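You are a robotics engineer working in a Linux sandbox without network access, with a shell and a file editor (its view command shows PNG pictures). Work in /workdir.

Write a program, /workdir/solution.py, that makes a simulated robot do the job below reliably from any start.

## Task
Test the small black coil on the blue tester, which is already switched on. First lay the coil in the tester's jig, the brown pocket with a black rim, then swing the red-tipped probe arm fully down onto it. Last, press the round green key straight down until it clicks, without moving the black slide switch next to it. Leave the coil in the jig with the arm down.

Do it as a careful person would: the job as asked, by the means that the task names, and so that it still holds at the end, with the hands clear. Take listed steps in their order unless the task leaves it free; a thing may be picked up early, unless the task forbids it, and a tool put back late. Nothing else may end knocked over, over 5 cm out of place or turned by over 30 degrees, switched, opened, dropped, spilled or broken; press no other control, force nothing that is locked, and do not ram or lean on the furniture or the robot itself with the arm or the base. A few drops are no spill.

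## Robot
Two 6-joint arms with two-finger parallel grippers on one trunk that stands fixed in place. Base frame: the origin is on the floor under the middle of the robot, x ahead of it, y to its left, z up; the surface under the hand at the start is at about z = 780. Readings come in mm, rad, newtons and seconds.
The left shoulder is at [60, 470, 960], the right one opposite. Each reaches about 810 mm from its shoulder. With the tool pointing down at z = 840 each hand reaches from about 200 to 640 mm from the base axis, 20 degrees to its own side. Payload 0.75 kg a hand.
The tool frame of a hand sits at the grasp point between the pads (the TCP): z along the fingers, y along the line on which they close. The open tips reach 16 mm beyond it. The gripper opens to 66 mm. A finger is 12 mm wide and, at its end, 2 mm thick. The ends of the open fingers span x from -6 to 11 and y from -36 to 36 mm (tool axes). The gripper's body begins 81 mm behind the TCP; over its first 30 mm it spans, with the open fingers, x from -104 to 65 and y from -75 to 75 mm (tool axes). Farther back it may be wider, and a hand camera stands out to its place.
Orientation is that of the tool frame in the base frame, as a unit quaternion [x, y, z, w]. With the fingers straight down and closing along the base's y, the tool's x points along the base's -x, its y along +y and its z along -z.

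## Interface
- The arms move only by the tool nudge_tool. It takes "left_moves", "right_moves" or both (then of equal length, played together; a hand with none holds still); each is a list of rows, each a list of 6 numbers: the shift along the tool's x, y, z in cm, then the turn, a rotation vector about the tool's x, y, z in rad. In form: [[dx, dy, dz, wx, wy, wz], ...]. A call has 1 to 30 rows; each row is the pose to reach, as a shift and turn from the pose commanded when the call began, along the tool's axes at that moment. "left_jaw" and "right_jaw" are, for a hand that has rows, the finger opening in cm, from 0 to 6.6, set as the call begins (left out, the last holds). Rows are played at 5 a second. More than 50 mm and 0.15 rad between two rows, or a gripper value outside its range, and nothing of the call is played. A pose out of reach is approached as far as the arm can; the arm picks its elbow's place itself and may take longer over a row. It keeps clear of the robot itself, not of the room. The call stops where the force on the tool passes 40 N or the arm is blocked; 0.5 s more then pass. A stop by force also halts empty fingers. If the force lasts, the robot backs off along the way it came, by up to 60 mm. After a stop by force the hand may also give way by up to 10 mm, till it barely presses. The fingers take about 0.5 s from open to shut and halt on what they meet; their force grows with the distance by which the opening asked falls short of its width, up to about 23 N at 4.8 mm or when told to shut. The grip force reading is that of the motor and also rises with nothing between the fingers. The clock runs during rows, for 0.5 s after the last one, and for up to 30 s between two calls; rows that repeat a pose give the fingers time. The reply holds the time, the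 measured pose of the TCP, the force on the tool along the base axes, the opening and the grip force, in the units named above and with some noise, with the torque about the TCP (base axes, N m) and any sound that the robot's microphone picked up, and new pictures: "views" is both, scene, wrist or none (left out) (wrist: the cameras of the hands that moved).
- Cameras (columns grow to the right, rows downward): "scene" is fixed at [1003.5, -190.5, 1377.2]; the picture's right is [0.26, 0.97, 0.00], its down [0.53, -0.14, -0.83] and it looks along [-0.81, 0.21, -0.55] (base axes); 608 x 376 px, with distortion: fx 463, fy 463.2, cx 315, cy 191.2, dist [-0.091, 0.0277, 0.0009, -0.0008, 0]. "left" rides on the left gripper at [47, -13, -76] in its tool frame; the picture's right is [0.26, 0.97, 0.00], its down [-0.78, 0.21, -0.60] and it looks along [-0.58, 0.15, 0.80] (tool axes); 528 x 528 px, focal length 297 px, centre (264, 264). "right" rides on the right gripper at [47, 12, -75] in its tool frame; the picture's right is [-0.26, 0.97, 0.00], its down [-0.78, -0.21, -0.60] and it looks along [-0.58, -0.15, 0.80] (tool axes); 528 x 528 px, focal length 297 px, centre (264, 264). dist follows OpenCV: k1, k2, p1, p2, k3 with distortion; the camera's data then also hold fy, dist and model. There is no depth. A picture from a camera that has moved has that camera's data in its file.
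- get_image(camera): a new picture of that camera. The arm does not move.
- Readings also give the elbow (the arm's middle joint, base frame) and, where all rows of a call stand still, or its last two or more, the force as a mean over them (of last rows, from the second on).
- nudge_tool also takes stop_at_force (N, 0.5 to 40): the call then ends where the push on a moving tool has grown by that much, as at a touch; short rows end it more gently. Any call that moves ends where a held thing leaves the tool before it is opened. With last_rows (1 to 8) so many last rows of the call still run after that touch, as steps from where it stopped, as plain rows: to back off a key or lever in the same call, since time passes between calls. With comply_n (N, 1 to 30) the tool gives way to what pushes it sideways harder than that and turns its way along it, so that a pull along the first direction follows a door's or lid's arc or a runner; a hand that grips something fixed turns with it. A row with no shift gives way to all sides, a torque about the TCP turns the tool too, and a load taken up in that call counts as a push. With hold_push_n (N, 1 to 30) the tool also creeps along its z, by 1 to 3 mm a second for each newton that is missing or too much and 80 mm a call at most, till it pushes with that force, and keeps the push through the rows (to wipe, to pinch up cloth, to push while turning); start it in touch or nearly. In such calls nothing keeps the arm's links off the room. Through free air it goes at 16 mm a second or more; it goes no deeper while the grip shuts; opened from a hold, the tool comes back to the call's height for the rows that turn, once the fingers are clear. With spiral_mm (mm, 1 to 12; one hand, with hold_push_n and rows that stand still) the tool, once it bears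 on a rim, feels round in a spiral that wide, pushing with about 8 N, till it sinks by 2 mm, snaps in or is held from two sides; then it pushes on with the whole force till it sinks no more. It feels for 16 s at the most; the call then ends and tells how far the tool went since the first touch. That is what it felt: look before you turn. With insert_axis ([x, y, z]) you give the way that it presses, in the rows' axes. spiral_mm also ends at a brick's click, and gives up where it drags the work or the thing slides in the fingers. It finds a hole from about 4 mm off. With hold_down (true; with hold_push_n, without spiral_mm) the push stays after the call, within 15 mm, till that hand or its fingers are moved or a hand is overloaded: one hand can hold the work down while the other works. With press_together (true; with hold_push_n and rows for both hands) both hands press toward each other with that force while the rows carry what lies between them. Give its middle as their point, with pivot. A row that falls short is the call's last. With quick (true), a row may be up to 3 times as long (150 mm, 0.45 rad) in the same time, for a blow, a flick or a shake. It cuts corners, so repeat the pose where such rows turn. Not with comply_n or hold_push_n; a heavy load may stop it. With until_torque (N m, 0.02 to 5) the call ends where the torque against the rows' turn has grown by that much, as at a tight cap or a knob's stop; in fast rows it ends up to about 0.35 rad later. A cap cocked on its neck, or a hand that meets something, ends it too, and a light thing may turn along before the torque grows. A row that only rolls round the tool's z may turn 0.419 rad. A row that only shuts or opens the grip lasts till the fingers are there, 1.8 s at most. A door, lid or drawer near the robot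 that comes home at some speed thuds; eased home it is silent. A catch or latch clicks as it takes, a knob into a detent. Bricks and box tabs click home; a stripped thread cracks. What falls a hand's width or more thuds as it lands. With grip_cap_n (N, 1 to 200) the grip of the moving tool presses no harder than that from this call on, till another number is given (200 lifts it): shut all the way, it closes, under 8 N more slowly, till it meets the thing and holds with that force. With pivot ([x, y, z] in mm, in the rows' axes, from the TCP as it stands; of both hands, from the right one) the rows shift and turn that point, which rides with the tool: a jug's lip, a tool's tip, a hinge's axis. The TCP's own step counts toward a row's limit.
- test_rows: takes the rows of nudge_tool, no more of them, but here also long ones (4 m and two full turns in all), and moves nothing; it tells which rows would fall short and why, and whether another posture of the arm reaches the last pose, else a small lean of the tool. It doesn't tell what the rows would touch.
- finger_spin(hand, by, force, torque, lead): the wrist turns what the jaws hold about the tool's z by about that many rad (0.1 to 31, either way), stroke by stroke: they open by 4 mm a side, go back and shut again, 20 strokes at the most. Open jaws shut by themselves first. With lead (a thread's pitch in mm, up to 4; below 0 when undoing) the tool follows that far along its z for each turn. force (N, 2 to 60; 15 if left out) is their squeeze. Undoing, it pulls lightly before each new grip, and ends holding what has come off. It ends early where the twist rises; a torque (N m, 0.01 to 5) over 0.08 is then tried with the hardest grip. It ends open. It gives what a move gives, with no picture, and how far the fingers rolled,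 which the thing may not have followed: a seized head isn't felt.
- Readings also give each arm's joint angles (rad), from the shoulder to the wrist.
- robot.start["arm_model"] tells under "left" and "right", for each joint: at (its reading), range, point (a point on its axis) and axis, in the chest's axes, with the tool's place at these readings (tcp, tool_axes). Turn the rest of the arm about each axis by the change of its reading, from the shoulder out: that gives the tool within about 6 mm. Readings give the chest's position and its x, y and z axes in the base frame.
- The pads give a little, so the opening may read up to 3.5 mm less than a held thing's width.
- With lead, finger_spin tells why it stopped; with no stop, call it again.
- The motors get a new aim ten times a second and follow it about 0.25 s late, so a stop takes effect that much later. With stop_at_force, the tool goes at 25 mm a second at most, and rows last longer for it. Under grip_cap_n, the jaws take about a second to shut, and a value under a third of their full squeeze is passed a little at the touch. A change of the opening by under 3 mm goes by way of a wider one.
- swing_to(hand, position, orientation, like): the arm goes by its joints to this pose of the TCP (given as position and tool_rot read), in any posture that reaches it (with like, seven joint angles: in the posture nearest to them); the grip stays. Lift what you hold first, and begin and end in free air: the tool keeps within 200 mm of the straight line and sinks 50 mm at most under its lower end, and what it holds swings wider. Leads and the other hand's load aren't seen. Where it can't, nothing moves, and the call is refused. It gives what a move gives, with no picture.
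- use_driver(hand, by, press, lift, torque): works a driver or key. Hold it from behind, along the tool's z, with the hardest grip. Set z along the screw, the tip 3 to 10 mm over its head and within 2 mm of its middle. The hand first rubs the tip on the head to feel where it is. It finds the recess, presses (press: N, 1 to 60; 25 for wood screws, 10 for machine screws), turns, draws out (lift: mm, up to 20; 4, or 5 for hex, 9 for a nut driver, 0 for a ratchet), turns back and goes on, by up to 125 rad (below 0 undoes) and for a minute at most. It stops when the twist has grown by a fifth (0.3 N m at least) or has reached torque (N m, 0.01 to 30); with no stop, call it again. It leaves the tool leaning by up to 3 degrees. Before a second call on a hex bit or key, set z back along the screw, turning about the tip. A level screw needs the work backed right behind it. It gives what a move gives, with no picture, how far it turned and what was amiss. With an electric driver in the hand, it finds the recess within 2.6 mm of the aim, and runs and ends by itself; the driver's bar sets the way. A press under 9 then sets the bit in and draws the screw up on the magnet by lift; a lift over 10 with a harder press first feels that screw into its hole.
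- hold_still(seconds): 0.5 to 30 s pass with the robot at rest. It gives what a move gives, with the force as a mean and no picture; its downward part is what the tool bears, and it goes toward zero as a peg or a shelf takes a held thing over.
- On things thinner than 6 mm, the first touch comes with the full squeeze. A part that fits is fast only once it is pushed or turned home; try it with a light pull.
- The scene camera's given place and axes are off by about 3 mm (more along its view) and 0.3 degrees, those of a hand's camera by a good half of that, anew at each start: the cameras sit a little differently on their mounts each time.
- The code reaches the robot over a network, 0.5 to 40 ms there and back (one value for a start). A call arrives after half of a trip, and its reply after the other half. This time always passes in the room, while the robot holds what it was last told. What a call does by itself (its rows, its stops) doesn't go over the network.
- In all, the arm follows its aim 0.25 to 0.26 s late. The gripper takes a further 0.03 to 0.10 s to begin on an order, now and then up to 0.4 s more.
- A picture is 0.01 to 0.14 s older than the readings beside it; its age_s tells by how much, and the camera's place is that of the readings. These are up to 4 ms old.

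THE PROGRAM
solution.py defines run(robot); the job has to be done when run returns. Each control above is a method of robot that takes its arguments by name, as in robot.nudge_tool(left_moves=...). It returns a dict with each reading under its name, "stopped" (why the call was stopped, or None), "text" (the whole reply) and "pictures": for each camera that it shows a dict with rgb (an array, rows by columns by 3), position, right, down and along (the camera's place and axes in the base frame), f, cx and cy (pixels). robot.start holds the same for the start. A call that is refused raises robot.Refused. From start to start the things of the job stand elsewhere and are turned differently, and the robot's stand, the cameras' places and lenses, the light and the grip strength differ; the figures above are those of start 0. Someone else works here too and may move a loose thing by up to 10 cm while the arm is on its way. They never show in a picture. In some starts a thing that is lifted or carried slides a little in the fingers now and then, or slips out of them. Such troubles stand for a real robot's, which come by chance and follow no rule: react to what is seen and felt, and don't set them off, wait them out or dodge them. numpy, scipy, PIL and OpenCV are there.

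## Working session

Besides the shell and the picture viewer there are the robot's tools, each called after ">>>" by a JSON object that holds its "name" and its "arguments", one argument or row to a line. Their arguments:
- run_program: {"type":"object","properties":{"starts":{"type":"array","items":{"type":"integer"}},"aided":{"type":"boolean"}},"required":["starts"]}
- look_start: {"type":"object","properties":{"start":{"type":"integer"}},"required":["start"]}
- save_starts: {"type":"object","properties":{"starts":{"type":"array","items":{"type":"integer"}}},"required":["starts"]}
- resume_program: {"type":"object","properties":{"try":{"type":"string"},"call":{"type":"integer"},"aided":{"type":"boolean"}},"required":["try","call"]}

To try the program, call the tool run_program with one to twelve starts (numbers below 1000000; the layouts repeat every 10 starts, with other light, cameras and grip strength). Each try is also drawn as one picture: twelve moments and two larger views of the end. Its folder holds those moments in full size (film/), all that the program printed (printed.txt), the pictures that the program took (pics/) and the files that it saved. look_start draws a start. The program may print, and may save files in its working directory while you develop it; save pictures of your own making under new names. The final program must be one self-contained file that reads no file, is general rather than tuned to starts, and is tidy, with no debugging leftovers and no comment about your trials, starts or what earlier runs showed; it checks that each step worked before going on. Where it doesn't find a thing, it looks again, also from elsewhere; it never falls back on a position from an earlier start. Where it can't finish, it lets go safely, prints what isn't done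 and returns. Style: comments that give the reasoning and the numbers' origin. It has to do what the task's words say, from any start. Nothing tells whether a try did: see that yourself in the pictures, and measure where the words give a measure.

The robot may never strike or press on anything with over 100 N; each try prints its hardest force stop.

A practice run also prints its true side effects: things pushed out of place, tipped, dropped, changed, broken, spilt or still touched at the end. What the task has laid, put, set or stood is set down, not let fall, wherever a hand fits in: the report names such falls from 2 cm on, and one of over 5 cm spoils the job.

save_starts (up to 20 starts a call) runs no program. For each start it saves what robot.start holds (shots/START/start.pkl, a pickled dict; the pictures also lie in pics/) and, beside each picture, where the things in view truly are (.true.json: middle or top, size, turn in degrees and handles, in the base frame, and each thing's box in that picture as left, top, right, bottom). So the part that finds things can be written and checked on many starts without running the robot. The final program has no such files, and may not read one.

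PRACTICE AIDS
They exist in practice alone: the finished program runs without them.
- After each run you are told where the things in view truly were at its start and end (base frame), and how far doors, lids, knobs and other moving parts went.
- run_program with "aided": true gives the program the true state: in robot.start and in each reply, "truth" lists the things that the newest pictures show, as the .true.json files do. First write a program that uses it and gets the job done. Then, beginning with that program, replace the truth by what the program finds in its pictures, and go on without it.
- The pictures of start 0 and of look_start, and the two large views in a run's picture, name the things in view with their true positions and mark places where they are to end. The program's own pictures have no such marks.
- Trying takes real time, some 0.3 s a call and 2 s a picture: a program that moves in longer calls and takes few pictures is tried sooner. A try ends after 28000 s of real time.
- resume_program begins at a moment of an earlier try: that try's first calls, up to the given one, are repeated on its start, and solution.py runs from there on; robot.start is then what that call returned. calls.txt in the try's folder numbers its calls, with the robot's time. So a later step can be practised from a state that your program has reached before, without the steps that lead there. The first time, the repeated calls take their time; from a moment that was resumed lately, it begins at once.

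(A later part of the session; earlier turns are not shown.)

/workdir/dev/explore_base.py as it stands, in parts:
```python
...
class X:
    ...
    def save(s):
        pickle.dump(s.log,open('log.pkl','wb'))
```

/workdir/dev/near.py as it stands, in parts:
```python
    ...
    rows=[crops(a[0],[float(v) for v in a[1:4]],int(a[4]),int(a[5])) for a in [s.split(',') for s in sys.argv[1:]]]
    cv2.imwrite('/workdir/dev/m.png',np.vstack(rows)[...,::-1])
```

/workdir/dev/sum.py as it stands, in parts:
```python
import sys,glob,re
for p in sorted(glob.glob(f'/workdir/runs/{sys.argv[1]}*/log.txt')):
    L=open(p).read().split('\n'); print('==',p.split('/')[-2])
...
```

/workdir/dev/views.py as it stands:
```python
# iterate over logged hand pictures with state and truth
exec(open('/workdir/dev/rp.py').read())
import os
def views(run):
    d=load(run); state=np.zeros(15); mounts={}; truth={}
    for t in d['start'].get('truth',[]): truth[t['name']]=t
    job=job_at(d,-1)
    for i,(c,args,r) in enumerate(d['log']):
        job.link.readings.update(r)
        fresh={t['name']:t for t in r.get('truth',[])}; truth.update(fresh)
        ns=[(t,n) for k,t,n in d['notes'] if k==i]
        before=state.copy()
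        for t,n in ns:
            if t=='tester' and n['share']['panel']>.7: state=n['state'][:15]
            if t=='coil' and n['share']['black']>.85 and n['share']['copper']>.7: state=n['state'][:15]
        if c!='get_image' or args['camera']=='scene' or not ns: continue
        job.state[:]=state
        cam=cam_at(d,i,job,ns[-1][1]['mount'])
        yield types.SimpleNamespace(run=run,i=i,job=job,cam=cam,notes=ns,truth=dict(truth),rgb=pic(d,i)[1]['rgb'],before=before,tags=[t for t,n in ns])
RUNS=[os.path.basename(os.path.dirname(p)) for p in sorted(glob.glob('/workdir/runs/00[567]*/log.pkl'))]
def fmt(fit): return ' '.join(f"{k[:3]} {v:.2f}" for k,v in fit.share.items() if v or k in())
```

>>> {"name": "run_program", "arguments": {
  "starts": [54,55,56,57,58,59,60,61,62,63]
}}

```text
start 54: the program ran to its end; ended at 127 s after 92 calls; force stops 0; side effects: none; picture: runs/017_start54/film.png
truly, at the start (base frame, mm): pulser coil middle [420.0, -212.0, 790.0], turned 52.0 degrees; tester jig top [407.0, 165.0, 822.0], turned -90.0 degrees; probe arm middle [476.0, 165.0, 910.0], turned to 105.0 degrees (shut 0.0, open 105.0); test key middle [397.0, 62.0, 824.0], slid to -0.0 (shut 0.0, open 4.0); tester switch middle [400.0, 105.0, 825.0], slid to 16.0 (shut 0.0, open 16.0); label-side dust flap middle [505.0, 12.0, 834.0], turned to -11.5 degrees (shut 90.0, open 0.0); far-side dust flap middle [514.0, -37.0, 834.0], turned to -6.1 degrees (shut 90.0, open 0.0); lid tuck middle [541.0, 30.0, 873.0], turned to 15.3 degrees (shut 90.0, open 0.0); coil tester middle [421.0, 120.0, 818.0], turned -90.0 degrees; label-side dust flap middle [516.0, -84.0, 834.0], turned to -11.9 degrees (shut 90.0, open 0.0); lid tuck middle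 [555.0, -56.0, 871.0], turned to 15.3 degrees (shut 90.0, open 0.0); far-side dust flap middle [515.0, 59.0, 834.0], turned to -14.8 degrees (shut 90.0, open 0.0); carton lid middle [536.0, 31.0, 847.0], turned to -14.3 degrees (shut 90.0, open 0.0); rubber stamp middle [520.0, 370.0, 819.0], turned -82.0 degrees; carton lid middle [545.0, -57.0, 845.0], turned to -24.4 degrees (shut 90.0, open 0.0); open carton middle [515.0, -60.0, 802.0], turned -84.0 degrees
truly, at the end (base frame, mm): pulser coil middle [408.0, 165.0, 832.0], turned 90.0 degrees; tester jig top [407.0, 165.0, 822.0], turned -90.0 degrees; probe arm middle [400.0, 165.0, 850.0], turned to -0.0 degrees (shut 0.0, open 105.0); test key middle [397.0, 62.0, 824.0], slid to -0.0 (shut 0.0, open 4.0); top far-side dust flap middle [501.0, -298.0, 822.0], turned to 9.0 degrees (shut 90.0, open 0.0); folding carton middle [511.0, -329.0, 821.0], turned 19.0 degrees; folding carton middle [510.0, -329.0, 819.0], turned 16.0 degrees; top far-side dust flap middle [502.0, -297.0, 819.0], turned to 4.5 degrees (shut 90.0, open 0.0); folding carton middle [509.0, -328.0, 816.0], turned 16.0 degrees; folding carton middle [509.0, -330.0, 814.0], turned 16.0 degrees; bottom lid middle [525.0, -371.0, 824.0], turned to -9.0 degrees (shut 90.0, open 0.0); bottom lid middle [522.0, -371.0, 821.0], turned to -4.5 degrees (shut 90.0, open 0.0); top far-side dust flap middle [502.0, -296.0, 815.0], turned to -0.0 degrees (shut 90.0, open 0.0); folding carton middle [509.0, -331.0, 811.0], turned 18.0 degrees; bottom lid middle [521.0, -371.0, 816.0], turned to 0.0 degrees (shut 90.0, open 0.0); bottom tuck middle [534.0, -396.0, 830.0], turned to -10.0 degrees (shut 90.0, open 0.0)
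truly, parts that move: probe arm turns from 0 (shut) to 105 (open) degrees: 105 at the start, -0.2 to 105 on the way, -0 at the end; test key slides from 0 (shut) to 4 (open) mm: -0 at the start, -0 to 4 on the way, -0 at the end; tester switch slides from 0 (shut) to 16 (open) mm: 16 at the start, 16 to 16 on the way, 16 at the end; label-side dust flap turns from 90 (shut) to 0 (open) degrees: -11.5 at the start, -11.5 to -11.5 on the way, -11.5 at the end; far-side dust flap turns from 90 (shut) to 0 (open) degrees: -6.1 at the start, -6.1 to -6.1 on the way, -6.1 at the end; lid tuck turns from 90 (shut) to 0 (open) degrees: 15.3 at the start, 15.3 to 15.3 on the way, 15.3 at the end; label-side dust flap turns from 90 (shut) to 0 (open) degrees: -11.9 at the start, -11.9 to -11.9 on the way, -11.9 at the end; lid tuck turns from 90 (shut) to 0 (open) degrees: 15.3 at the start, 15.3 to 15.3 on the way, 15.3 at the end

start 55: the program ran to its end; ended at 184 s after 130 calls; force stops 0; side effects: none; picture: runs/017_start55/film.png
truly, at the start (base frame, mm): pulser coil middle [432.0, -64.0, 790.0], turned -121.0 degrees; tester jig top [407.0, 115.0, 822.0], turned -90.0 degrees; probe arm middle [476.0, 115.0, 910.0], turned to 105.0 degrees (shut 0.0, open 105.0); test key middle [397.0, 12.0, 824.0], slid to -0.0 (shut 0.0, open 4.0); tester switch middle [400.0, 55.0, 825.0], slid to 16.0 (shut 0.0, open 16.0); label-side dust flap middle [505.0, -38.0, 834.0], turned to -11.5 degrees (shut 90.0, open 0.0); lid tuck middle [541.0, -20.0, 873.0], turned to 15.3 degrees (shut 90.0, open 0.0); coil tester middle [421.0, 70.0, 818.0], turned -90.0 degrees; far-side dust flap middle [514.0, -87.0, 834.0], turned to -6.1 degrees (shut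 90.0, open 0.0); far-side dust flap middle [515.0, 9.0, 834.0], turned to -14.8 degrees (shut 90.0, open 0.0); carton lid middle [536.0, -19.0, 847.0], turned to -14.3 degrees (shut 90.0, open 0.0); lid tuck middle [555.0, -106.0, 871.0], turned to 15.3 degrees (shut 90.0, open 0.0); label-side dust flap middle [516.0, -134.0, 834.0], turned to -11.9 degrees (shut 90.0, open 0.0); carton lid middle [545.0, -107.0, 845.0], turned to -24.4 degrees (shut 90.0, open 0.0); open carton middle [510.0, -15.0, 802.0], turned -99.0 degrees; open carton middle [515.0, -110.0, 802.0], turned -84.0 degrees
truly, at the end (base frame, mm): pulser coil middle [407.0, 115.0, 832.0], turned -90.0 degrees; tester jig top [407.0, 115.0, 822.0], turned -90.0 degrees; probe arm middle [400.0, 115.0, 850.0], turned to -0.0 degrees (shut 0.0, open 105.0); test key middle [397.0, 12.0, 824.0], slid to -0.0 (shut 0.0, open 4.0); lid middle [300.0, 590.0, 990.0], turned -90.0 degrees; water bottle middle [300.0, 590.0, 886.0], turned -90.0 degrees; top far-side dust flap middle [501.0, -348.0, 822.0], turned to 9.0 degrees (shut 90.0, open 0.0); top far-side dust flap middle [502.0, -347.0, 819.0], turned to 4.5 degrees (shut 90.0, open 0.0); top far-side dust flap middle [502.0, -347.0, 815.0], turned to -0.0 degrees (shut 90.0, open 0.0); folding carton middle [511.0, -379.0, 821.0], turned 19.0 degrees; folding carton middle [510.0, -379.0, 819.0], turned 16.0 degrees; folding carton middle [509.0, -378.0, 816.0], turned 16.0 degrees; folding carton middle [509.0, -380.0, 814.0], turned 16.0 degrees; top far-side dust flap middle [498.0, -352.0, 804.0], turned to -0.0 degrees (shut 90.0, open 0.0); folding carton middle [509.0, -381.0, 811.0], turned 18.0 degrees; folding carton middle [509.0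, -382.0, 805.0], turned 21.0 degrees
truly, parts that move: probe arm turns from 0 (shut) to 105 (open) degrees: 105 at the start, -0.2 to 105 on the way, -0 at the end; test key slides from 0 (shut) to 4 (open) mm: -0 at the start, -0 to 4 on the way, -0 at the end; tester switch slides from 0 (shut) to 16 (open) mm: 16 at the start, 16 to 16 on the way, 16 at the end; label-side dust flap turns from 90 (shut) to 0 (open) degrees: -11.5 at the start, -11.5 to -11.5 on the way, -11.5 at the end; lid tuck turns from 90 (shut) to 0 (open) degrees: 15.3 at the start, 15.3 to 15.3 on the way, 15.3 at the end; far-side dust flap turns from 90 (shut) to 0 (open) degrees: -6.1 at the start, -6.1 to -6.1 on the way, -6.1 at the end; far-side dust flap turns from 90 (shut) to 0 (open) degrees: -14.8 at the start, -14.8 to -14.8 on the way, -14.8 at the end; carton lid turns from 90 (shut) to 0 (open) degrees: -14.3 at the start, -14.3 to -14.3 on the way, -14.3 at the end
Setback: the coil is no longer where it was.

start 56: the program ran to its end; ended at 137 s after 98 calls; force stops 0; side effects: none; picture: runs/017_start56/film.png
truly, at the start (base frame, mm): pulser coil middle [406.0, -213.0, 790.0], turned -8.0 degrees; tester jig top [407.0, 115.0, 822.0], turned -90.0 degrees; probe arm middle [476.0, 115.0, 910.0], turned to 105.0 degrees (shut 0.0, open 105.0); test key middle [397.0, 12.0, 824.0], slid to -0.0 (shut 0.0, open 4.0); tester switch middle [400.0, 55.0, 825.0], slid to 16.0 (shut 0.0, open 16.0); coil tester middle [421.0, 70.0, 818.0], turned -90.0 degrees; far-side dust flap middle [514.0, -87.0, 834.0], turned to -6.1 degrees (shut 90.0, open 0.0); label-side dust flap middle [516.0, -134.0, 834.0], turned to -11.9 degrees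 (shut 90.0, open 0.0); label-side dust flap middle [505.0, -38.0, 834.0], turned to -11.5 degrees (shut 90.0, open 0.0); lid tuck middle [555.0, -106.0, 871.0], turned to 15.3 degrees (shut 90.0, open 0.0); lid tuck middle [541.0, -20.0, 873.0], turned to 15.3 degrees (shut 90.0, open 0.0); far-side dust flap middle [515.0, 9.0, 834.0], turned to -14.8 degrees (shut 90.0, open 0.0); carton lid middle [545.0, -107.0, 845.0], turned to -24.4 degrees (shut 90.0, open 0.0); carton lid middle [536.0, -19.0, 847.0], turned to -14.3 degrees (shut 90.0, open 0.0); rubber stamp middle [520.0, 320.0, 819.0], turned -82.0 degrees; bottom tuck middle [485.0, -200.0, 789.0], turned to 0.0 degrees (shut 90.0, open 0.0)
truly, at the end (base frame, mm): pulser coil middle [408.0, 115.0, 832.0], turned 90.0 degrees; tester jig top [407.0, 115.0, 822.0], turned -90.0 degrees; probe arm middle [399.0, 115.0, 850.0], turned to -0.0 degrees (shut 0.0, open 105.0); test key middle [397.0, 12.0, 824.0], slid to -0.0 (shut 0.0, open 4.0); lid middle [300.0, 590.0, 990.0], turned -90.0 degrees; water bottle middle [300.0, 590.0, 886.0], turned -90.0 degrees; top far-side dust flap middle [501.0, -348.0, 822.0], turned to 9.0 degrees (shut 90.0, open 0.0); top far-side dust flap middle [502.0, -347.0, 819.0], turned to 4.5 degrees (shut 90.0, open 0.0); folding carton middle [511.0, -379.0, 821.0], turned 19.0 degrees; top far-side dust flap middle [502.0, -346.0, 815.0], turned to -0.0 degrees (shut 90.0, open 0.0); folding carton middle [510.0, -379.0, 819.0], turned 16.0 degrees; folding carton middle [509.0, -378.0, 816.0], turned 16.0 degrees; folding carton middle [509.0, -380.0, 814.0], turned 16.0 degrees; top far-side dust flap middle [498.0, -352.0, 804.0], turned to -0.0 degrees (shut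 90.0, open 0.0); folding carton middle [509.0, -381.0, 811.0], turned 18.0 degrees; bottom lid middle [525.0, -421.0, 824.0], turned to -9.0 degrees (shut 90.0, open 0.0)
truly, parts that move: probe arm turns from 0 (shut) to 105 (open) degrees: 105 at the start, -0.2 to 105 on the way, -0 at the end; test key slides from 0 (shut) to 4 (open) mm: -0 at the start, -0 to 4 on the way, -0 at the end; tester switch slides from 0 (shut) to 16 (open) mm: 16 at the start, 16 to 16 on the way, 16 at the end; far-side dust flap turns from 90 (shut) to 0 (open) degrees: -6.1 at the start, -6.1 to -6.1 on the way, -6.1 at the end; label-side dust flap turns from 90 (shut) to 0 (open) degrees: -11.9 at the start, -11.9 to -11.9 on the way, -11.9 at the end; label-side dust flap turns from 90 (shut) to 0 (open) degrees: -11.5 at the start, -11.5 to -11.5 on the way, -11.5 at the end; lid tuck turns from 90 (shut) to 0 (open) degrees: 15.3 at the start, 15.3 to 15.3 on the way, 15.3 at the end; lid tuck turns from 90 (shut) to 0 (open) degrees: 15.3 at the start, 15.3 to 15.3 on the way, 15.3 at the end
Setback: the coil is no longer where it was.

start 57: the program ran to its end; ended at 135 s after 91 calls; force stops 0; side effects: none; picture: runs/017_start57/film.png
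truly, at the start (base frame, mm): pulser coil middle [283.0, -142.0, 790.0], turned 57.0 degrees; tester jig top [407.0, 65.0, 822.0], turned -90.0 degrees; probe arm middle [476.0, 65.0, 910.0], turned to 105.0 degrees (shut 0.0, open 105.0); test key middle [397.0, -38.0, 824.0], slid to -0.0 (shut 0.0, open 4.0); tester switch middle [400.0, 5.0, 825.0], slid to 16.0 (shut 0.0, open 16.0); label-side dust flap middle [505.0, -88.0, 834.0], turned to -11.5 degrees (shut 90.0, open 0.0); far-side dust flap middle [514.0, -137.0, 834.0], turned to -6.1 degrees (shut 90.0, open 0.0); lid tuck middle [541.0, -70.0, 873.0], turned to 15.3 degrees (shut 90.0, open 0.0); coil tester middle [421.0, 20.0, 818.0], turned -90.0 degrees; label-side dust flap middle [516.0, -184.0, 834.0], turned to -11.9 degrees (shut 90.0, open 0.0); lid tuck middle [555.0, -156.0, 871.0], turned to 15.3 degrees (shut 90.0, open 0.0); carton lid middle [545.0, -157.0, 845.0], turned to -24.4 degrees (shut 90.0, open 0.0); carton lid middle [536.0, -69.0, 847.0], turned to -14.3 degrees (shut 90.0, open 0.0); far-side dust flap middle [515.0, -41.0, 834.0], turned to -14.8 degrees (shut 90.0, open 0.0); open carton middle [515.0, -160.0, 802.0], turned -84.0 degrees; open carton middle [510.0, -65.0, 802.0], turned -99.0 degrees
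truly, at the end (base frame, mm): pulser coil middle [407.0, 64.0, 832.0], turned 90.0 degrees; tester jig top [407.0, 65.0, 822.0], turned -90.0 degrees; probe arm middle [400.0, 65.0, 850.0], turned to -0.0 degrees (shut 0.0, open 105.0); test key middle [397.0, -38.0, 824.0], slid to -0.0 (shut 0.0, open 4.0); lid middle [300.0, 540.0, 990.0], turned -90.0 degrees; water bottle middle [300.0, 540.0, 886.0], turned -90.0 degrees; rubber stamp middle [520.0, 270.0, 819.0], turned -82.0 degrees; bottom lid middle [521.0, -479.0, 784.0], turned to 0.0 degrees (shut 90.0, open 0.0); ink pad middle [560.0, 380.0, 788.0], turned -90.0 degrees; bottom lid middle [521.0, -479.0, 781.0], turned to 0.1 degrees (shut 90.0, open 0.0); far-side dust flap middle [514.0, -137.0, 834.0], turned to -6.1 degrees (shut 90.0, open 0.0); open carton middle [515.0, -160.0, 802.0], turned -84.0 degrees; label-side dust flap middle [505.0, -88.0, 834.0], turned to -11.5 degrees (shut 90.0, open 0.0); banded bundle middle [489.0, -684.0, 809.0], turned -56.0 degrees; lid tuck middle [541.0, -70.0, 873.0], turned to 15.3 degrees (shut 90.0, open 0.0); carton lid middle [536.0, -69.0, 847.0], turned to -14.3 degrees (shut 90.0, open 0.0)
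truly, parts that move: probe arm turns from 0 (shut) to 105 (open) degrees: 105 at the start, -0.2 to 105 on the way, -0 at the end; test key slides from 0 (shut) to 4 (open) mm: -0 at the start, -0 to 4 on the way, -0 at the end; tester switch slides from 0 (shut) to 16 (open) mm: 16 at the start, 16 to 16 on the way, 16 at the end; label-side dust flap turns from 90 (shut) to 0 (open) degrees: -11.5 at the start, -11.5 to -11.5 on the way, -11.5 at the end; far-side dust flap turns from 90 (shut) to 0 (open) degrees: -6.1 at the start, -6.1 to -6.1 on the way, -6.1 at the end; lid tuck turns from 90 (shut) to 0 (open) degrees: 15.3 at the start, 15.3 to 15.3 on the way, 15.3 at the end; label-side dust flap turns from 90 (shut) to 0 (open) degrees: -11.9 at the start, -11.9 to -11.9 on the way, -11.9 at the end; lid tuck turns from 90 (shut) to 0 (open) degrees: 15.3 at the start, 15.3 to 15.3 on the way, 15.3 at the end

start 58: the program ran to its end; ended at 185 s after 130 calls; force stops 0; side effects: none; picture: runs/017_start58/film.png
truly, at the start (base frame, mm): pulser coil middle [406.0, -161.0, 790.0], turned -50.0 degrees; tester jig top [407.0, 115.0, 822.0], turned -90.0 degrees; probe arm middle [476.0, 115.0, 910.0], turned to 105.0 degrees (shut 0.0, open 105.0); test key middle [397.0, 12.0, 824.0], slid to -0.0 (shut 0.0, open 4.0); tester switch middle [400.0, 55.0, 825.0], slid to 16.0 (shut 0.0, open 16.0); coil tester middle [421.0, 70.0, 818.0], turned -90.0 degrees; far-side dust flap middle [514.0, -87.0, 834.0], turned to -6.1 degrees (shut 90.0, open 0.0); label-side dust flap middle [505.0, -38.0, 834.0], turned to -11.5 degrees (shut 90.0, open 0.0); lid tuck middle [541.0, -20.0, 873.0], turned to 15.3 degrees (shut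 90.0, open 0.0); label-side dust flap middle [516.0, -134.0, 834.0], turned to -11.9 degrees (shut 90.0, open 0.0); lid tuck middle [555.0, -106.0, 871.0], turned to 15.3 degrees (shut 90.0, open 0.0); carton lid middle [545.0, -107.0, 845.0], turned to -24.4 degrees (shut 90.0, open 0.0); carton lid middle [536.0, -19.0, 847.0], turned to -14.3 degrees (shut 90.0, open 0.0); far-side dust flap middle [515.0, 9.0, 834.0], turned to -14.8 degrees (shut 90.0, open 0.0); open carton middle [515.0, -110.0, 802.0], turned -84.0 degrees; bottom tuck middle [485.0, -200.0, 789.0], turned to 0.0 degrees (shut 90.0, open 0.0)
truly, at the end (base frame, mm): pulser coil middle [407.0, 116.0, 832.0], turned -91.0 degrees; tester jig top [407.0, 115.0, 822.0], turned -90.0 degrees; probe arm middle [399.0, 115.0, 850.0], turned to -0.0 degrees (shut 0.0, open 105.0); test key middle [397.0, 12.0, 824.0], slid to -0.0 (shut 0.0, open 4.0); lid middle [300.0, 590.0, 990.0], turned -90.0 degrees; water bottle middle [300.0, 590.0, 886.0], turned -90.0 degrees; top far-side dust flap middle [501.0, -348.0, 822.0], turned to 9.0 degrees (shut 90.0, open 0.0); top far-side dust flap middle [502.0, -347.0, 819.0], turned to 4.5 degrees (shut 90.0, open 0.0); top far-side dust flap middle [502.0, -347.0, 815.0], turned to -0.0 degrees (shut 90.0, open 0.0); folding carton middle [511.0, -379.0, 821.0], turned 19.0 degrees; folding carton middle [510.0, -379.0, 819.0], turned 16.0 degrees; folding carton middle [509.0, -378.0, 816.0], turned 16.0 degrees; folding carton middle [509.0, -380.0, 814.0], turned 16.0 degrees; top far-side dust flap middle [498.0, -352.0, 804.0], turned to -0.0 degrees (shut 90.0, open 0.0); folding carton middle [509.0, -381.0, 811.0], turned 18.0 degrees; folding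 carton middle [509.0, -382.0, 805.0], turned 21.0 degrees
truly, parts that move: probe arm turns from 0 (shut) to 105 (open) degrees: 105 at the start, -0.2 to 105 on the way, -0 at the end; test key slides from 0 (shut) to 4 (open) mm: -0 at the start, -0 to 4 on the way, -0 at the end; tester switch slides from 0 (shut) to 16 (open) mm: 16 at the start, 16 to 16 on the way, 16 at the end; far-side dust flap turns from 90 (shut) to 0 (open) degrees: -6.1 at the start, -6.1 to -6.1 on the way, -6.1 at the end; label-side dust flap turns from 90 (shut) to 0 (open) degrees: -11.5 at the start, -11.5 to -11.5 on the way, -11.5 at the end; lid tuck turns from 90 (shut) to 0 (open) degrees: 15.3 at the start, 15.3 to 15.3 on the way, 15.3 at the end; label-side dust flap turns from 90 (shut) to 0 (open) degrees: -11.9 at the start, -11.9 to -11.9 on the way, -11.9 at the end; lid tuck turns from 90 (shut) to 0 (open) degrees: 15.3 at the start, 15.3 to 15.3 on the way, 15.3 at the end
Setback: the coil is no longer where it was.

start 59: the program ran to its end; ended at 137 s after 91 calls; force stops 0; side effects: none; picture: runs/017_start59/film.png
truly, at the start (base frame, mm): pulser coil middle [339.0, -152.0, 790.0], turned 87.0 degrees; tester jig top [407.0, 65.0, 822.0], turned -90.0 degrees; probe arm middle [476.0, 65.0, 910.0], turned to 105.0 degrees (shut 0.0, open 105.0); test key middle [397.0, -38.0, 824.0], slid to -0.0 (shut 0.0, open 4.0); tester switch middle [400.0, 5.0, 825.0], slid to 16.0 (shut 0.0, open 16.0); label-side dust flap middle [505.0, -88.0, 834.0], turned to -11.5 degrees (shut 90.0, open 0.0); far-side dust flap middle [514.0, -137.0, 834.0], turned to -6.1 degrees (shut 90.0, open 0.0); lid tuck middle [541.0, -70.0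, 873.0], turned to 15.3 degrees (shut 90.0, open 0.0); label-side dust flap middle [516.0, -184.0, 834.0], turned to -11.9 degrees (shut 90.0, open 0.0); lid tuck middle [555.0, -156.0, 871.0], turned to 15.3 degrees (shut 90.0, open 0.0); rubber stamp middle [520.0, 270.0, 819.0], turned -82.0 degrees; carton lid middle [536.0, -69.0, 847.0], turned to -14.3 degrees (shut 90.0, open 0.0); far-side dust flap middle [515.0, -41.0, 834.0], turned to -14.8 degrees (shut 90.0, open 0.0); carton lid middle [545.0, -157.0, 845.0], turned to -24.4 degrees (shut 90.0, open 0.0); coil tester middle [421.0, 20.0, 818.0], turned -90.0 degrees; open carton middle [515.0, -160.0, 802.0], turned -84.0 degrees
truly, at the end (base frame, mm): pulser coil middle [406.0, 65.0, 832.0], turned 90.0 degrees; tester jig top [407.0, 65.0, 822.0], turned -90.0 degrees; probe arm middle [400.0, 65.0, 850.0], turned to -0.0 degrees (shut 0.0, open 105.0); test key middle [397.0, -38.0, 824.0], slid to -0.0 (shut 0.0, open 4.0); lid middle [300.0, 540.0, 990.0], turned -90.0 degrees; water bottle middle [300.0, 540.0, 886.0], turned -90.0 degrees; rubber stamp middle [520.0, 270.0, 819.0], turned -82.0 degrees; bottom lid middle [525.0, -479.0, 791.0], turned to 0.0 degrees (shut 90.0, open 0.0); bottom lid middle [525.0, -478.0, 787.0], turned to 0.0 degrees (shut 90.0, open 0.0); bottom lid middle [521.0, -479.0, 784.0], turned to 0.0 degrees (shut 90.0, open 0.0); bottom lid middle [521.0, -479.0, 781.0], turned to 0.1 degrees (shut 90.0, open 0.0); ink pad middle [560.0, 380.0, 788.0], turned -90.0 degrees; far-side dust flap middle [514.0, -137.0, 834.0], turned to -6.1 degrees (shut 90.0, open 0.0); open carton middle [515.0, -160.0, 802.0], turned -84.0 degrees; top lid middle [597.0,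 -305.0, 788.0], turned to -0.0 degrees (shut 90.0, open 0.0); label-side dust flap middle [505.0, -88.0, 834.0], turned to -11.5 degrees (shut 90.0, open 0.0)
truly, parts that move: probe arm turns from 0 (shut) to 105 (open) degrees: 105 at the start, -0.2 to 105 on the way, -0 at the end; test key slides from 0 (shut) to 4 (open) mm: -0 at the start, -0 to 4 on the way, -0 at the end; tester switch slides from 0 (shut) to 16 (open) mm: 16 at the start, 16 to 16 on the way, 16 at the end; label-side dust flap turns from 90 (shut) to 0 (open) degrees: -11.5 at the start, -11.5 to -11.5 on the way, -11.5 at the end; far-side dust flap turns from 90 (shut) to 0 (open) degrees: -6.1 at the start, -6.1 to -6.1 on the way, -6.1 at the end; lid tuck turns from 90 (shut) to 0 (open) degrees: 15.3 at the start, 15.3 to 15.3 on the way, 15.3 at the end; label-side dust flap turns from 90 (shut) to 0 (open) degrees: -11.9 at the start, -11.9 to -11.9 on the way, -11.9 at the end; lid tuck turns from 90 (shut) to 0 (open) degrees: 15.3 at the start, 15.3 to 15.3 on the way, 15.3 at the end

start 60: the program ran to its end; ended at 121 s after 85 calls; force stops 0; side effects: none; picture: runs/017_start60/film.png
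truly, at the start (base frame, mm): pulser coil middle [469.0, -238.0, 790.0], turned 68.0 degrees; tester jig top [457.0, 115.0, 822.0], turned -90.0 degrees; probe arm middle [526.0, 115.0, 910.0], turned to 105.0 degrees (shut 0.0, open 105.0); test key middle [447.0, 12.0, 824.0], slid to -0.0 (shut 0.0, open 4.0); tester switch middle [450.0, 55.0, 825.0], slid to 16.0 (shut 0.0, open 16.0); coil tester middle [471.0, 70.0, 818.0], turned -90.0 degrees; far-side dust flap middle [564.0, -87.0, 834.0], turned to -6.1 degrees (shut 90.0, open 0.0); label-side dust flap middle [566.0, -134.0, 834.0], turned to -11.9 degrees (shut 90.0, open 0.0); label-side dust flap middle [555.0, -38.0, 834.0], turned to -11.5 degrees (shut 90.0, open 0.0); lid tuck middle [605.0, -106.0, 871.0], turned to 15.3 degrees (shut 90.0, open 0.0); lid tuck middle [591.0, -20.0, 873.0], turned to 15.3 degrees (shut 90.0, open 0.0); carton lid middle [595.0, -107.0, 845.0], turned to -24.4 degrees (shut 90.0, open 0.0); bottom tuck middle [535.0, -200.0, 789.0], turned to 0.0 degrees (shut 90.0, open 0.0); carton lid middle [586.0, -19.0, 847.0], turned to -14.3 degrees (shut 90.0, open 0.0); bottom tuck middle [534.0, -202.0, 786.0], turned to 0.0 degrees (shut 90.0, open 0.0); far-side dust flap middle [565.0, 9.0, 834.0], turned to -14.8 degrees (shut 90.0, open 0.0)
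truly, at the end (base frame, mm): pulser coil middle [458.0, 115.0, 832.0], turned 90.0 degrees; tester jig top [457.0, 115.0, 822.0], turned -90.0 degrees; probe arm middle [450.0, 115.0, 850.0], turned to -0.0 degrees (shut 0.0, open 105.0); test key middle [447.0, 12.0, 824.0], slid to -0.0 (shut 0.0, open 4.0); lid middle [350.0, 590.0, 990.0], turned -90.0 degrees; water bottle middle [350.0, 590.0, 886.0], turned -90.0 degrees; top far-side dust flap middle [551.0, -348.0, 822.0], turned to 9.0 degrees (shut 90.0, open 0.0); top far-side dust flap middle [552.0, -347.0, 819.0], turned to 4.5 degrees (shut 90.0, open 0.0); folding carton middle [561.0, -379.0, 821.0], turned 19.0 degrees; folding carton middle [560.0, -379.0, 819.0], turned 16.0 degrees; folding carton middle [559.0, -378.0, 816.0], turned 16.0 degrees; folding carton middle [559.0, -380.0, 814.0], turned 16.0 degrees; folding carton middle [559.0, -381.0, 811.0], turned 18.0 degrees; bottom lid middle [572.0, -421.0, 821.0], turned to -4.5 degrees (shut 90.0, open 0.0); folding carton middle [558.0, -385.0, 800.0], turned 21.0 degrees; bottom lid middle [575.0, -421.0, 824.0], turned to -9.0 degrees (shut 90.0, open 0.0)
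truly, parts that move: probe arm turns from 0 (shut) to 105 (open) degrees: 105 at the start, -0.2 to 105 on the way, -0 at the end; test key slides from 0 (shut) to 4 (open) mm: -0 at the start, -0 to 4 on the way, -0 at the end; tester switch slides from 0 (shut) to 16 (open) mm: 16 at the start, 16 to 16 on the way, 16 at the end; far-side dust flap turns from 90 (shut) to 0 (open) degrees: -6.1 at the start, -6.1 to -6.1 on the way, -6.1 at the end; label-side dust flap turns from 90 (shut) to 0 (open) degrees: -11.9 at the start, -11.9 to -11.9 on the way, -11.9 at the end; label-side dust flap turns from 90 (shut) to 0 (open) degrees: -11.5 at the start, -11.5 to -11.5 on the way, -11.5 at the end; lid tuck turns from 90 (shut) to 0 (open) degrees: 15.3 at the start, 15.3 to 15.3 on the way, 15.3 at the end; lid tuck turns from 90 (shut) to 0 (open) degrees: 15.3 at the start, 15.3 to 15.3 on the way, 15.3 at the end

start 61: the program ran to its end; ended at 112 s after 68 calls; force stops 0; side effects: none; picture: runs/017_start61/film.png
truly, at the start (base frame, mm): pulser coil middle [277.0, -114.0, 790.0], turned 38.0 degrees; tester jig top [407.0, 65.0, 822.0], turned -90.0 degrees; probe arm middle [476.0, 65.0, 910.0], turned to 105.0 degrees (shut 0.0, open 105.0); test key middle [397.0, -38.0, 824.0], slid to -0.0 (shut 0.0, open 4.0); tester switch middle [400.0, 5.0, 825.0], slid to 16.0 (shut 0.0, open 16.0); label-side dust flap middle [505.0, -88.0, 834.0], turned to -11.5 degrees (shut 90.0, open 0.0); lid tuck middle [541.0, -70.0, 873.0], turned to 15.3 degrees (shut 90.0, open 0.0); far-side dust flap middle [514.0, -137.0, 834.0], turned to -6.1 degrees (shut 90.0, open 0.0); lid tuck middle [555.0, -156.0, 871.0], turned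 to 15.3 degrees (shut 90.0, open 0.0); label-side dust flap middle [516.0, -184.0, 834.0], turned to -11.9 degrees (shut 90.0, open 0.0); carton lid middle [536.0, -69.0, 847.0], turned to -14.3 degrees (shut 90.0, open 0.0); far-side dust flap middle [515.0, -41.0, 834.0], turned to -14.8 degrees (shut 90.0, open 0.0); carton lid middle [545.0, -157.0, 845.0], turned to -24.4 degrees (shut 90.0, open 0.0); coil tester middle [421.0, 20.0, 818.0], turned -90.0 degrees; open carton middle [515.0, -160.0, 802.0], turned -84.0 degrees; open carton middle [510.0, -65.0, 802.0], turned -99.0 degrees
truly, at the end (base frame, mm): pulser coil middle [407.0, 65.0, 832.0], turned 90.0 degrees; tester jig top [408.0, 65.0, 822.0], turned -90.0 degrees; probe arm middle [400.0, 65.0, 850.0], turned to -0.0 degrees (shut 0.0, open 105.0); test key middle [397.0, -38.0, 824.0], slid to -0.0 (shut 0.0, open 4.0); lid middle [300.0, 540.0, 990.0], turned -90.0 degrees; water bottle middle [300.0, 540.0, 886.0], turned -90.0 degrees; rubber stamp middle [520.0, 270.0, 819.0], turned -82.0 degrees; ink pad middle [560.0, 380.0, 788.0], turned -90.0 degrees; far-side dust flap middle [514.0, -137.0, 834.0], turned to -6.1 degrees (shut 90.0, open 0.0); label-side dust flap middle [505.0, -88.0, 834.0], turned to -11.5 degrees (shut 90.0, open 0.0); lid tuck middle [541.0, -70.0, 873.0], turned to 15.3 degrees (shut 90.0, open 0.0); banded bundle middle [489.0, -684.0, 809.0], turned -56.0 degrees; carton lid middle [536.0, -69.0, 847.0], turned to -14.3 degrees (shut 90.0, open 0.0); tester switch middle [400.0, 5.0, 825.0], slid to 16.0 (shut 0.0, open 16.0); tape dispenser middle [640.0, 530.0, 816.0], turned 0.0 degrees; coil tester middle [421.0, 20.0, 818.0], turned -90.0 degrees
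truly, parts that move: probe arm turns from 0 (shut) to 105 (open) degrees: 105 at the start, -0.2 to 105 on the way, -0 at the end; test key slides from 0 (shut) to 4 (open) mm: -0 at the start, -0 to 4 on the way, -0 at the end; tester switch slides from 0 (shut) to 16 (open) mm: 16 at the start, 16 to 16 on the way, 16 at the end; label-side dust flap turns from 90 (shut) to 0 (open) degrees: -11.5 at the start, -11.5 to -11.5 on the way, -11.5 at the end; lid tuck turns from 90 (shut) to 0 (open) degrees: 15.3 at the start, 15.3 to 15.3 on the way, 15.3 at the end; far-side dust flap turns from 90 (shut) to 0 (open) degrees: -6.1 at the start, -6.1 to -6.1 on the way, -6.1 at the end; lid tuck turns from 90 (shut) to 0 (open) degrees: 15.3 at the start, 15.3 to 15.3 on the way, 15.3 at the end; label-side dust flap turns from 90 (shut) to 0 (open) degrees: -11.9 at the start, -11.9 to -11.9 on the way, -11.9 at the end

start 62: the program ran to its end; ended at 141 s after 99 calls; force stops 0; side effects: none; picture: runs/017_start62/film.png
truly, at the start (base frame, mm): pulser coil middle [277.0, -199.0, 790.0], turned -120.0 degrees; tester jig top [407.0, 115.0, 822.0], turned -90.0 degrees; probe arm middle [476.0, 115.0, 910.0], turned to 105.0 degrees (shut 0.0, open 105.0); test key middle [397.0, 12.0, 824.0], slid to -0.0 (shut 0.0, open 4.0); tester switch middle [400.0, 55.0, 825.0], slid to 16.0 (shut 0.0, open 16.0); label-side dust flap middle [505.0, -38.0, 834.0], turned to -11.5 degrees (shut 90.0, open 0.0); lid tuck middle [541.0, -20.0, 873.0], turned to 15.3 degrees (shut 90.0, open 0.0); coil tester middle [421.0, 70.0, 818.0], turned -90.0 degrees; far-side dust flap middle [514.0, -87.0, 834.0], turned to -6.1 degrees (shut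 90.0, open 0.0); far-side dust flap middle [515.0, 9.0, 834.0], turned to -14.8 degrees (shut 90.0, open 0.0); label-side dust flap middle [516.0, -134.0, 834.0], turned to -11.9 degrees (shut 90.0, open 0.0); lid tuck middle [555.0, -106.0, 871.0], turned to 15.3 degrees (shut 90.0, open 0.0); carton lid middle [536.0, -19.0, 847.0], turned to -14.3 degrees (shut 90.0, open 0.0); carton lid middle [545.0, -107.0, 845.0], turned to -24.4 degrees (shut 90.0, open 0.0); open carton middle [510.0, -15.0, 802.0], turned -99.0 degrees; open carton middle [515.0, -110.0, 802.0], turned -84.0 degrees
truly, at the end (base frame, mm): pulser coil middle [406.0, 115.0, 832.0], turned -89.0 degrees; tester jig top [406.0, 115.0, 822.0], turned -90.0 degrees; probe arm middle [398.0, 115.0, 850.0], turned to -0.0 degrees (shut 0.0, open 105.0); test key middle [396.0, 12.0, 824.0], slid to -0.0 (shut 0.0, open 4.0); lid middle [300.0, 590.0, 990.0], turned -90.0 degrees; water bottle middle [300.0, 590.0, 886.0], turned -90.0 degrees; top far-side dust flap middle [501.0, -348.0, 822.0], turned to 9.0 degrees (shut 90.0, open 0.0); top far-side dust flap middle [502.0, -347.0, 819.0], turned to 4.5 degrees (shut 90.0, open 0.0); top far-side dust flap middle [502.0, -346.0, 815.0], turned to -0.0 degrees (shut 90.0, open 0.0); folding carton middle [511.0, -379.0, 821.0], turned 19.0 degrees; folding carton middle [510.0, -379.0, 819.0], turned 16.0 degrees; folding carton middle [509.0, -378.0, 816.0], turned 16.0 degrees; folding carton middle [509.0, -380.0, 814.0], turned 16.0 degrees; top far-side dust flap middle [498.0, -352.0, 804.0], turned to -0.0 degrees (shut 90.0, open 0.0); folding carton middle [509.0, -381.0, 811.0], turned 18.0 degrees; folding carton middle [509.0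, -382.0, 805.0], turned 21.0 degrees
truly, parts that move: probe arm turns from 0 (shut) to 105 (open) degrees: 105 at the start, -0.2 to 105 on the way, -0 at the end; test key slides from 0 (shut) to 4 (open) mm: -0 at the start, -0 to 4 on the way, -0 at the end; tester switch slides from 0 (shut) to 16 (open) mm: 16 at the start, 16 to 16 on the way, 16 at the end; label-side dust flap turns from 90 (shut) to 0 (open) degrees: -11.5 at the start, -11.5 to -11.5 on the way, -11.5 at the end; lid tuck turns from 90 (shut) to 0 (open) degrees: 15.3 at the start, 15.3 to 15.3 on the way, 15.3 at the end; far-side dust flap turns from 90 (shut) to 0 (open) degrees: -6.1 at the start, -6.1 to -6.1 on the way, -6.1 at the end; far-side dust flap turns from 90 (shut) to 0 (open) degrees: -14.8 at the start, -14.8 to -14.8 on the way, -14.8 at the end; label-side dust flap turns from 90 (shut) to 0 (open) degrees: -11.9 at the start, -11.9 to -11.9 on the way, -11.9 at the end
Setback: the coil is no longer where it was.

start 63: the program ran to its end; ended at 118 s after 83 calls; force stops 0; side effects: none; picture: runs/017_start63/film.png
truly, at the start (base frame, mm): pulser coil middle [418.0, -129.0, 790.0], turned -149.0 degrees; tester jig top [457.0, 165.0, 822.0], turned -90.0 degrees; probe arm middle [526.0, 165.0, 910.0], turned to 105.0 degrees (shut 0.0, open 105.0); test key middle [447.0, 62.0, 824.0], slid to -0.0 (shut 0.0, open 4.0); tester switch middle [450.0, 105.0, 825.0], slid to 16.0 (shut 0.0, open 16.0); coil tester middle [471.0, 120.0, 818.0], turned -90.0 degrees; far-side dust flap middle [565.0, 59.0, 834.0], turned to -14.8 degrees (shut 90.0, open 0.0); label-side dust flap middle [555.0, 12.0, 834.0], turned to -11.5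 degrees (shut 90.0, open 0.0); far-side dust flap middle [564.0, -37.0, 834.0], turned to -6.1 degrees (shut 90.0, open 0.0); lid tuck middle [591.0, 30.0, 873.0], turned to 15.3 degrees (shut 90.0, open 0.0); label-side dust flap middle [566.0, -84.0, 834.0], turned to -11.9 degrees (shut 90.0, open 0.0); rubber stamp middle [570.0, 370.0, 819.0], turned -82.0 degrees; carton lid middle [586.0, 31.0, 847.0], turned to -14.3 degrees (shut 90.0, open 0.0); lid tuck middle [605.0, -56.0, 871.0], turned to 15.3 degrees (shut 90.0, open 0.0); carton lid middle [595.0, -57.0, 845.0], turned to -24.4 degrees (shut 90.0, open 0.0); open carton middle [565.0, -60.0, 802.0], turned -84.0 degrees
truly, at the end (base frame, mm): pulser coil middle [458.0, 163.0, 832.0], turned -90.0 degrees; tester jig top [457.0, 165.0, 822.0], turned -90.0 degrees; probe arm middle [449.0, 165.0, 850.0], turned to -0.0 degrees (shut 0.0, open 105.0); test key middle [447.0, 62.0, 824.0], slid to -0.0 (shut 0.0, open 4.0); lid middle [350.0, 640.0, 990.0], turned -90.0 degrees; water bottle middle [350.0, 640.0, 886.0], turned -90.0 degrees; top far-side dust flap middle [551.0, -298.0, 822.0], turned to 9.0 degrees (shut 90.0, open 0.0); folding carton middle [561.0, -329.0, 821.0], turned 19.0 degrees; folding carton middle [559.0, -328.0, 816.0], turned 16.0 degrees; folding carton middle [559.0, -330.0, 814.0], turned 16.0 degrees; top far-side dust flap middle [552.0, -296.0, 815.0], turned to -0.0 degrees (shut 90.0, open 0.0); folding carton middle [559.0, -331.0, 811.0], turned 18.0 degrees; bottom lid middle [572.0, -371.0, 821.0], turned to -4.5 degrees (shut 90.0, open 0.0); bottom lid middle [575.0, -371.0, 824.0], turned to -9.0 degrees (shut 90.0, open 0.0); rubber stamp middle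 [570.0, 370.0, 819.0], turned -82.0 degrees; bottom lid middle [571.0, -371.0, 816.0], turned to 0.0 degrees (shut 90.0, open 0.0)
truly, parts that move: probe arm turns from 0 (shut) to 105 (open) degrees: 105 at the start, -0.2 to 105 on the way, -0 at the end; test key slides from 0 (shut) to 4 (open) mm: -0 at the start, -0 to 4 on the way, -0 at the end; tester switch slides from 0 (shut) to 16 (open) mm: 16 at the start, 16 to 16 on the way, 16 at the end; far-side dust flap turns from 90 (shut) to 0 (open) degrees: -14.8 at the start, -14.8 to -14.8 on the way, -14.8 at the end; label-side dust flap turns from 90 (shut) to 0 (open) degrees: -11.5 at the start, -11.5 to -11.5 on the way, -11.5 at the end; far-side dust flap turns from 90 (shut) to 0 (open) degrees: -6.1 at the start, -6.1 to -6.1 on the way, -6.1 at the end; lid tuck turns from 90 (shut) to 0 (open) degrees: 15.3 at the start, 15.3 to 15.3 on the way, 15.3 at the end; label-side dust flap turns from 90 (shut) to 0 (open) degrees: -11.9 at the start, -11.9 to -11.9 on the way, -11.9 at the end
```

```bash
cd /workdir && ls runs | tail -12 && ls runs/017_start54 runs/017_start54/film | head -40 && cmp <(cat src/[a-z]_*.py | grep -Ev '^\s*note(_[a-z]+)?\(') solution.py && echo "solution.py = final build"; for d in runs/017_*; do echo "$d: $(cat $d/printed.txt | tr '\n' ' ')"; done
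```

```text
016_start7
016_start9
017_start54
017_start55
017_start56
017_start57
017_start58
017_start59
017_start60
017_start61
017_start62
017_start63
runs/017_start54:
calls.txt
film
film.png
pics
printed.txt
solution.py

runs/017_start54/film:
00_0s.png
01_1s.png
02_12s.png
03_29s.png
04_40s.png
05_49s.png
06_60s.png
07_71s.png
08_83s.png
09_102s.png
10_116s.png
11_127s.png
solution.py = final build
runs/017_start54: 
runs/017_start55: Setback: the coil is no longer where it was. 
runs/017_start56: Setback: the coil is no longer where it was. 
runs/017_start57: 
runs/017_start58: Setback: the coil is no longer where it was. 
runs/017_start59: 
runs/017_start60: 
runs/017_start61: 
runs/017_start62: Setback: the coil is no longer where it was. 
runs/017_start63: 
```

View /workdir/runs/017_start55/film.png

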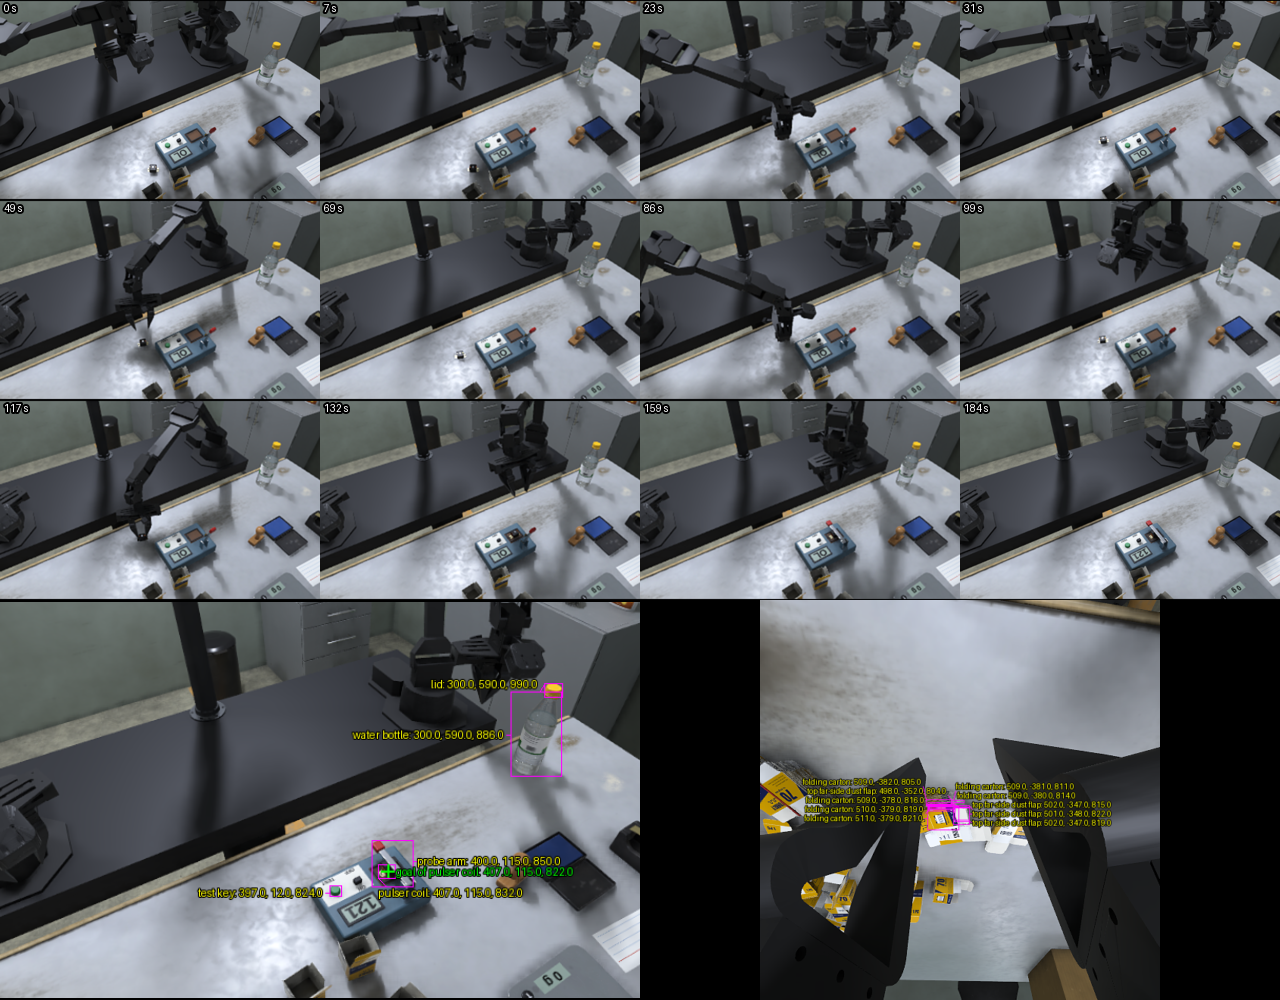

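```bash
cd /workdir && cat > dev/ends.py <<'EOF'
import sys, glob, numpy as np, cv2
from PIL import Image
tiles=[]
for d in sorted(glob.glob(f'/workdir/runs/{sys.argv[1]}*')):
    f=sorted(glob.glob(d+'/film/*.png'))[-1]
    im=np.array(Image.open(f).convert('RGB')).astype(int)
    f0=np.array(Image.open(sorted(glob.glob(d+'/film/*.png'))[0]).convert('RGB')).astype(int)
    # blue case
    b=cv2.GaussianBlur(((im[...,2]-im[...,0]>25)&(im[...,1]-im[...,0]>15)).astype(np.float32),(0,0),18)
    H,W=b.shape; b[:, int(W*.78):]=0
    y,x=np.unravel_index(b.argmax(),b.shape)
    s=int(W*0.13); x=np.clip(x,s,W-s); y=np.clip(y-s//5,s,H-s)
    t=cv2.resize(im[y-s:y+s,x-s:x+s].astype(np.uint8),(300,300),interpolation=cv2.INTER_CUBIC)
    cv2.putText(t,d.split('_')[-1],(4,16),0,.55,(255,255,0),2); tiles.append(t)
while len(tiles)%4: tiles.append(tiles[0]*0)
Image.fromarray(np.vstack([np.hstack(tiles[i:i+4]) for i in range(0,len(tiles),4)])).save('/workdir/dev/m.png')
EOF
python3 dev/ends.py 017_; grep -c . runs/017_start5[568]/calls.txt; grep -il "thud" runs/017_*/calls.txt; head -5 runs/017_start55/calls.txt | cut -c1-200
```

```text
runs/017_start55/calls.txt:130
runs/017_start56/calls.txt:98
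runs/017_start58/calls.txt:130
1 0.0 s get_image
2 0.8 s get_image
3 3.0 s nudge_tool
4 5.4 s nudge_tool
5 5.4 s get_image
```

View /workdir/dev/m.png

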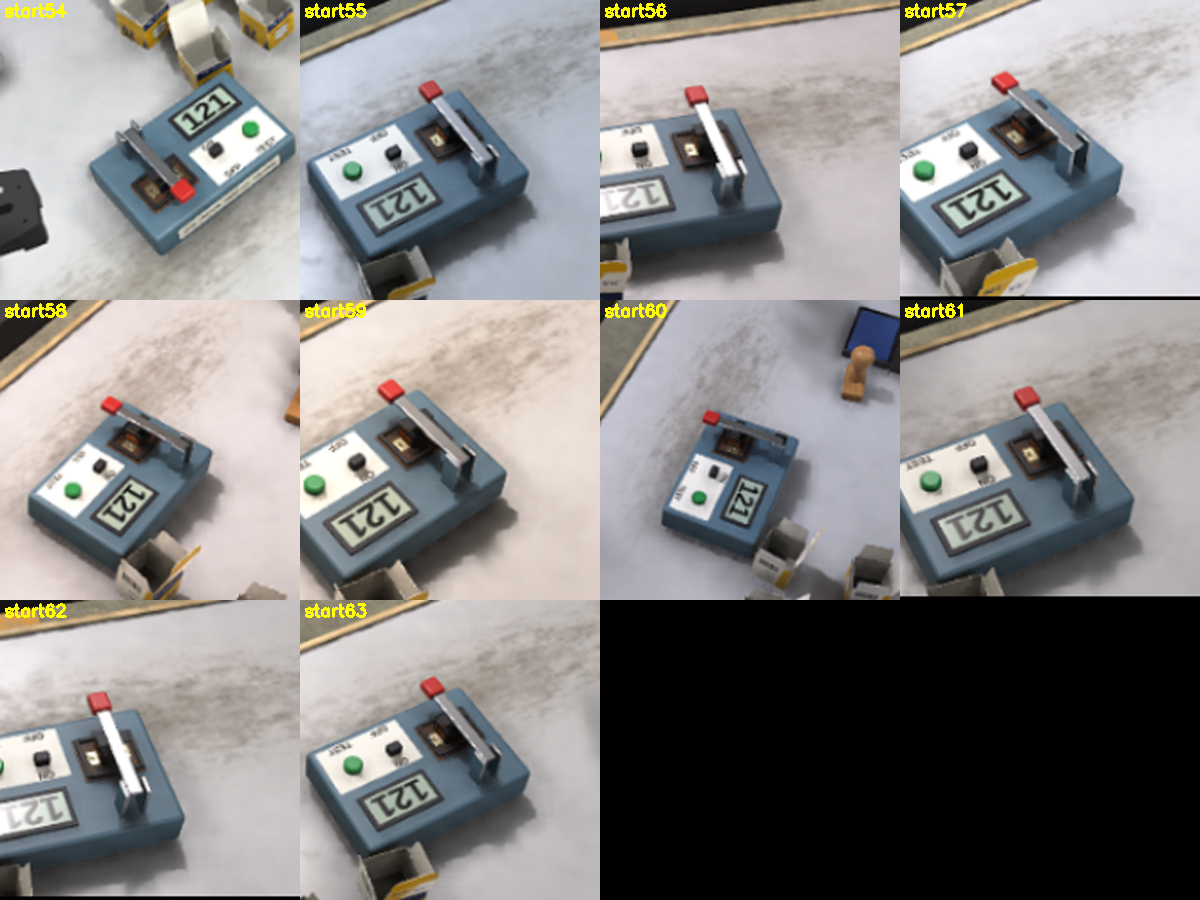

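```bash
cd /workdir && ls runs/017_start56/pics | head -30; for s in 55 56 58 62; do echo $s $(ls runs/017_start$s/pics | grep scene | grep png); done; cat t_stress.py
```

```text
000_left.json
000_left.png
000_right.json
000_right.png
000_scene.json
000_scene.png
001_scene.json
001_scene.png
002_scene.json
002_scene.png
005_right.json
005_right.png
008_right.json
008_right.png
010_right.json
010_right.png
014_right.json
014_right.png
016_right.json
016_right.png
018_scene.json
018_scene.png
022_right.json
022_right.png
024_right.json
024_right.png
026_right.json
026_right.png
030_right.json
030_right.png
55 000_scene.png 001_scene.png 002_scene.png 032_scene.png 050_scene.png 085_scene.png
56 000_scene.png 001_scene.png 002_scene.png 018_scene.png 048_scene.png
58 000_scene.png 001_scene.png 002_scene.png 032_scene.png 052_scene.png 088_scene.png
62 000_scene.png 001_scene.png 002_scene.png 019_scene.png 050_scene.pngcat: t_stress.py: No such file or directory
```

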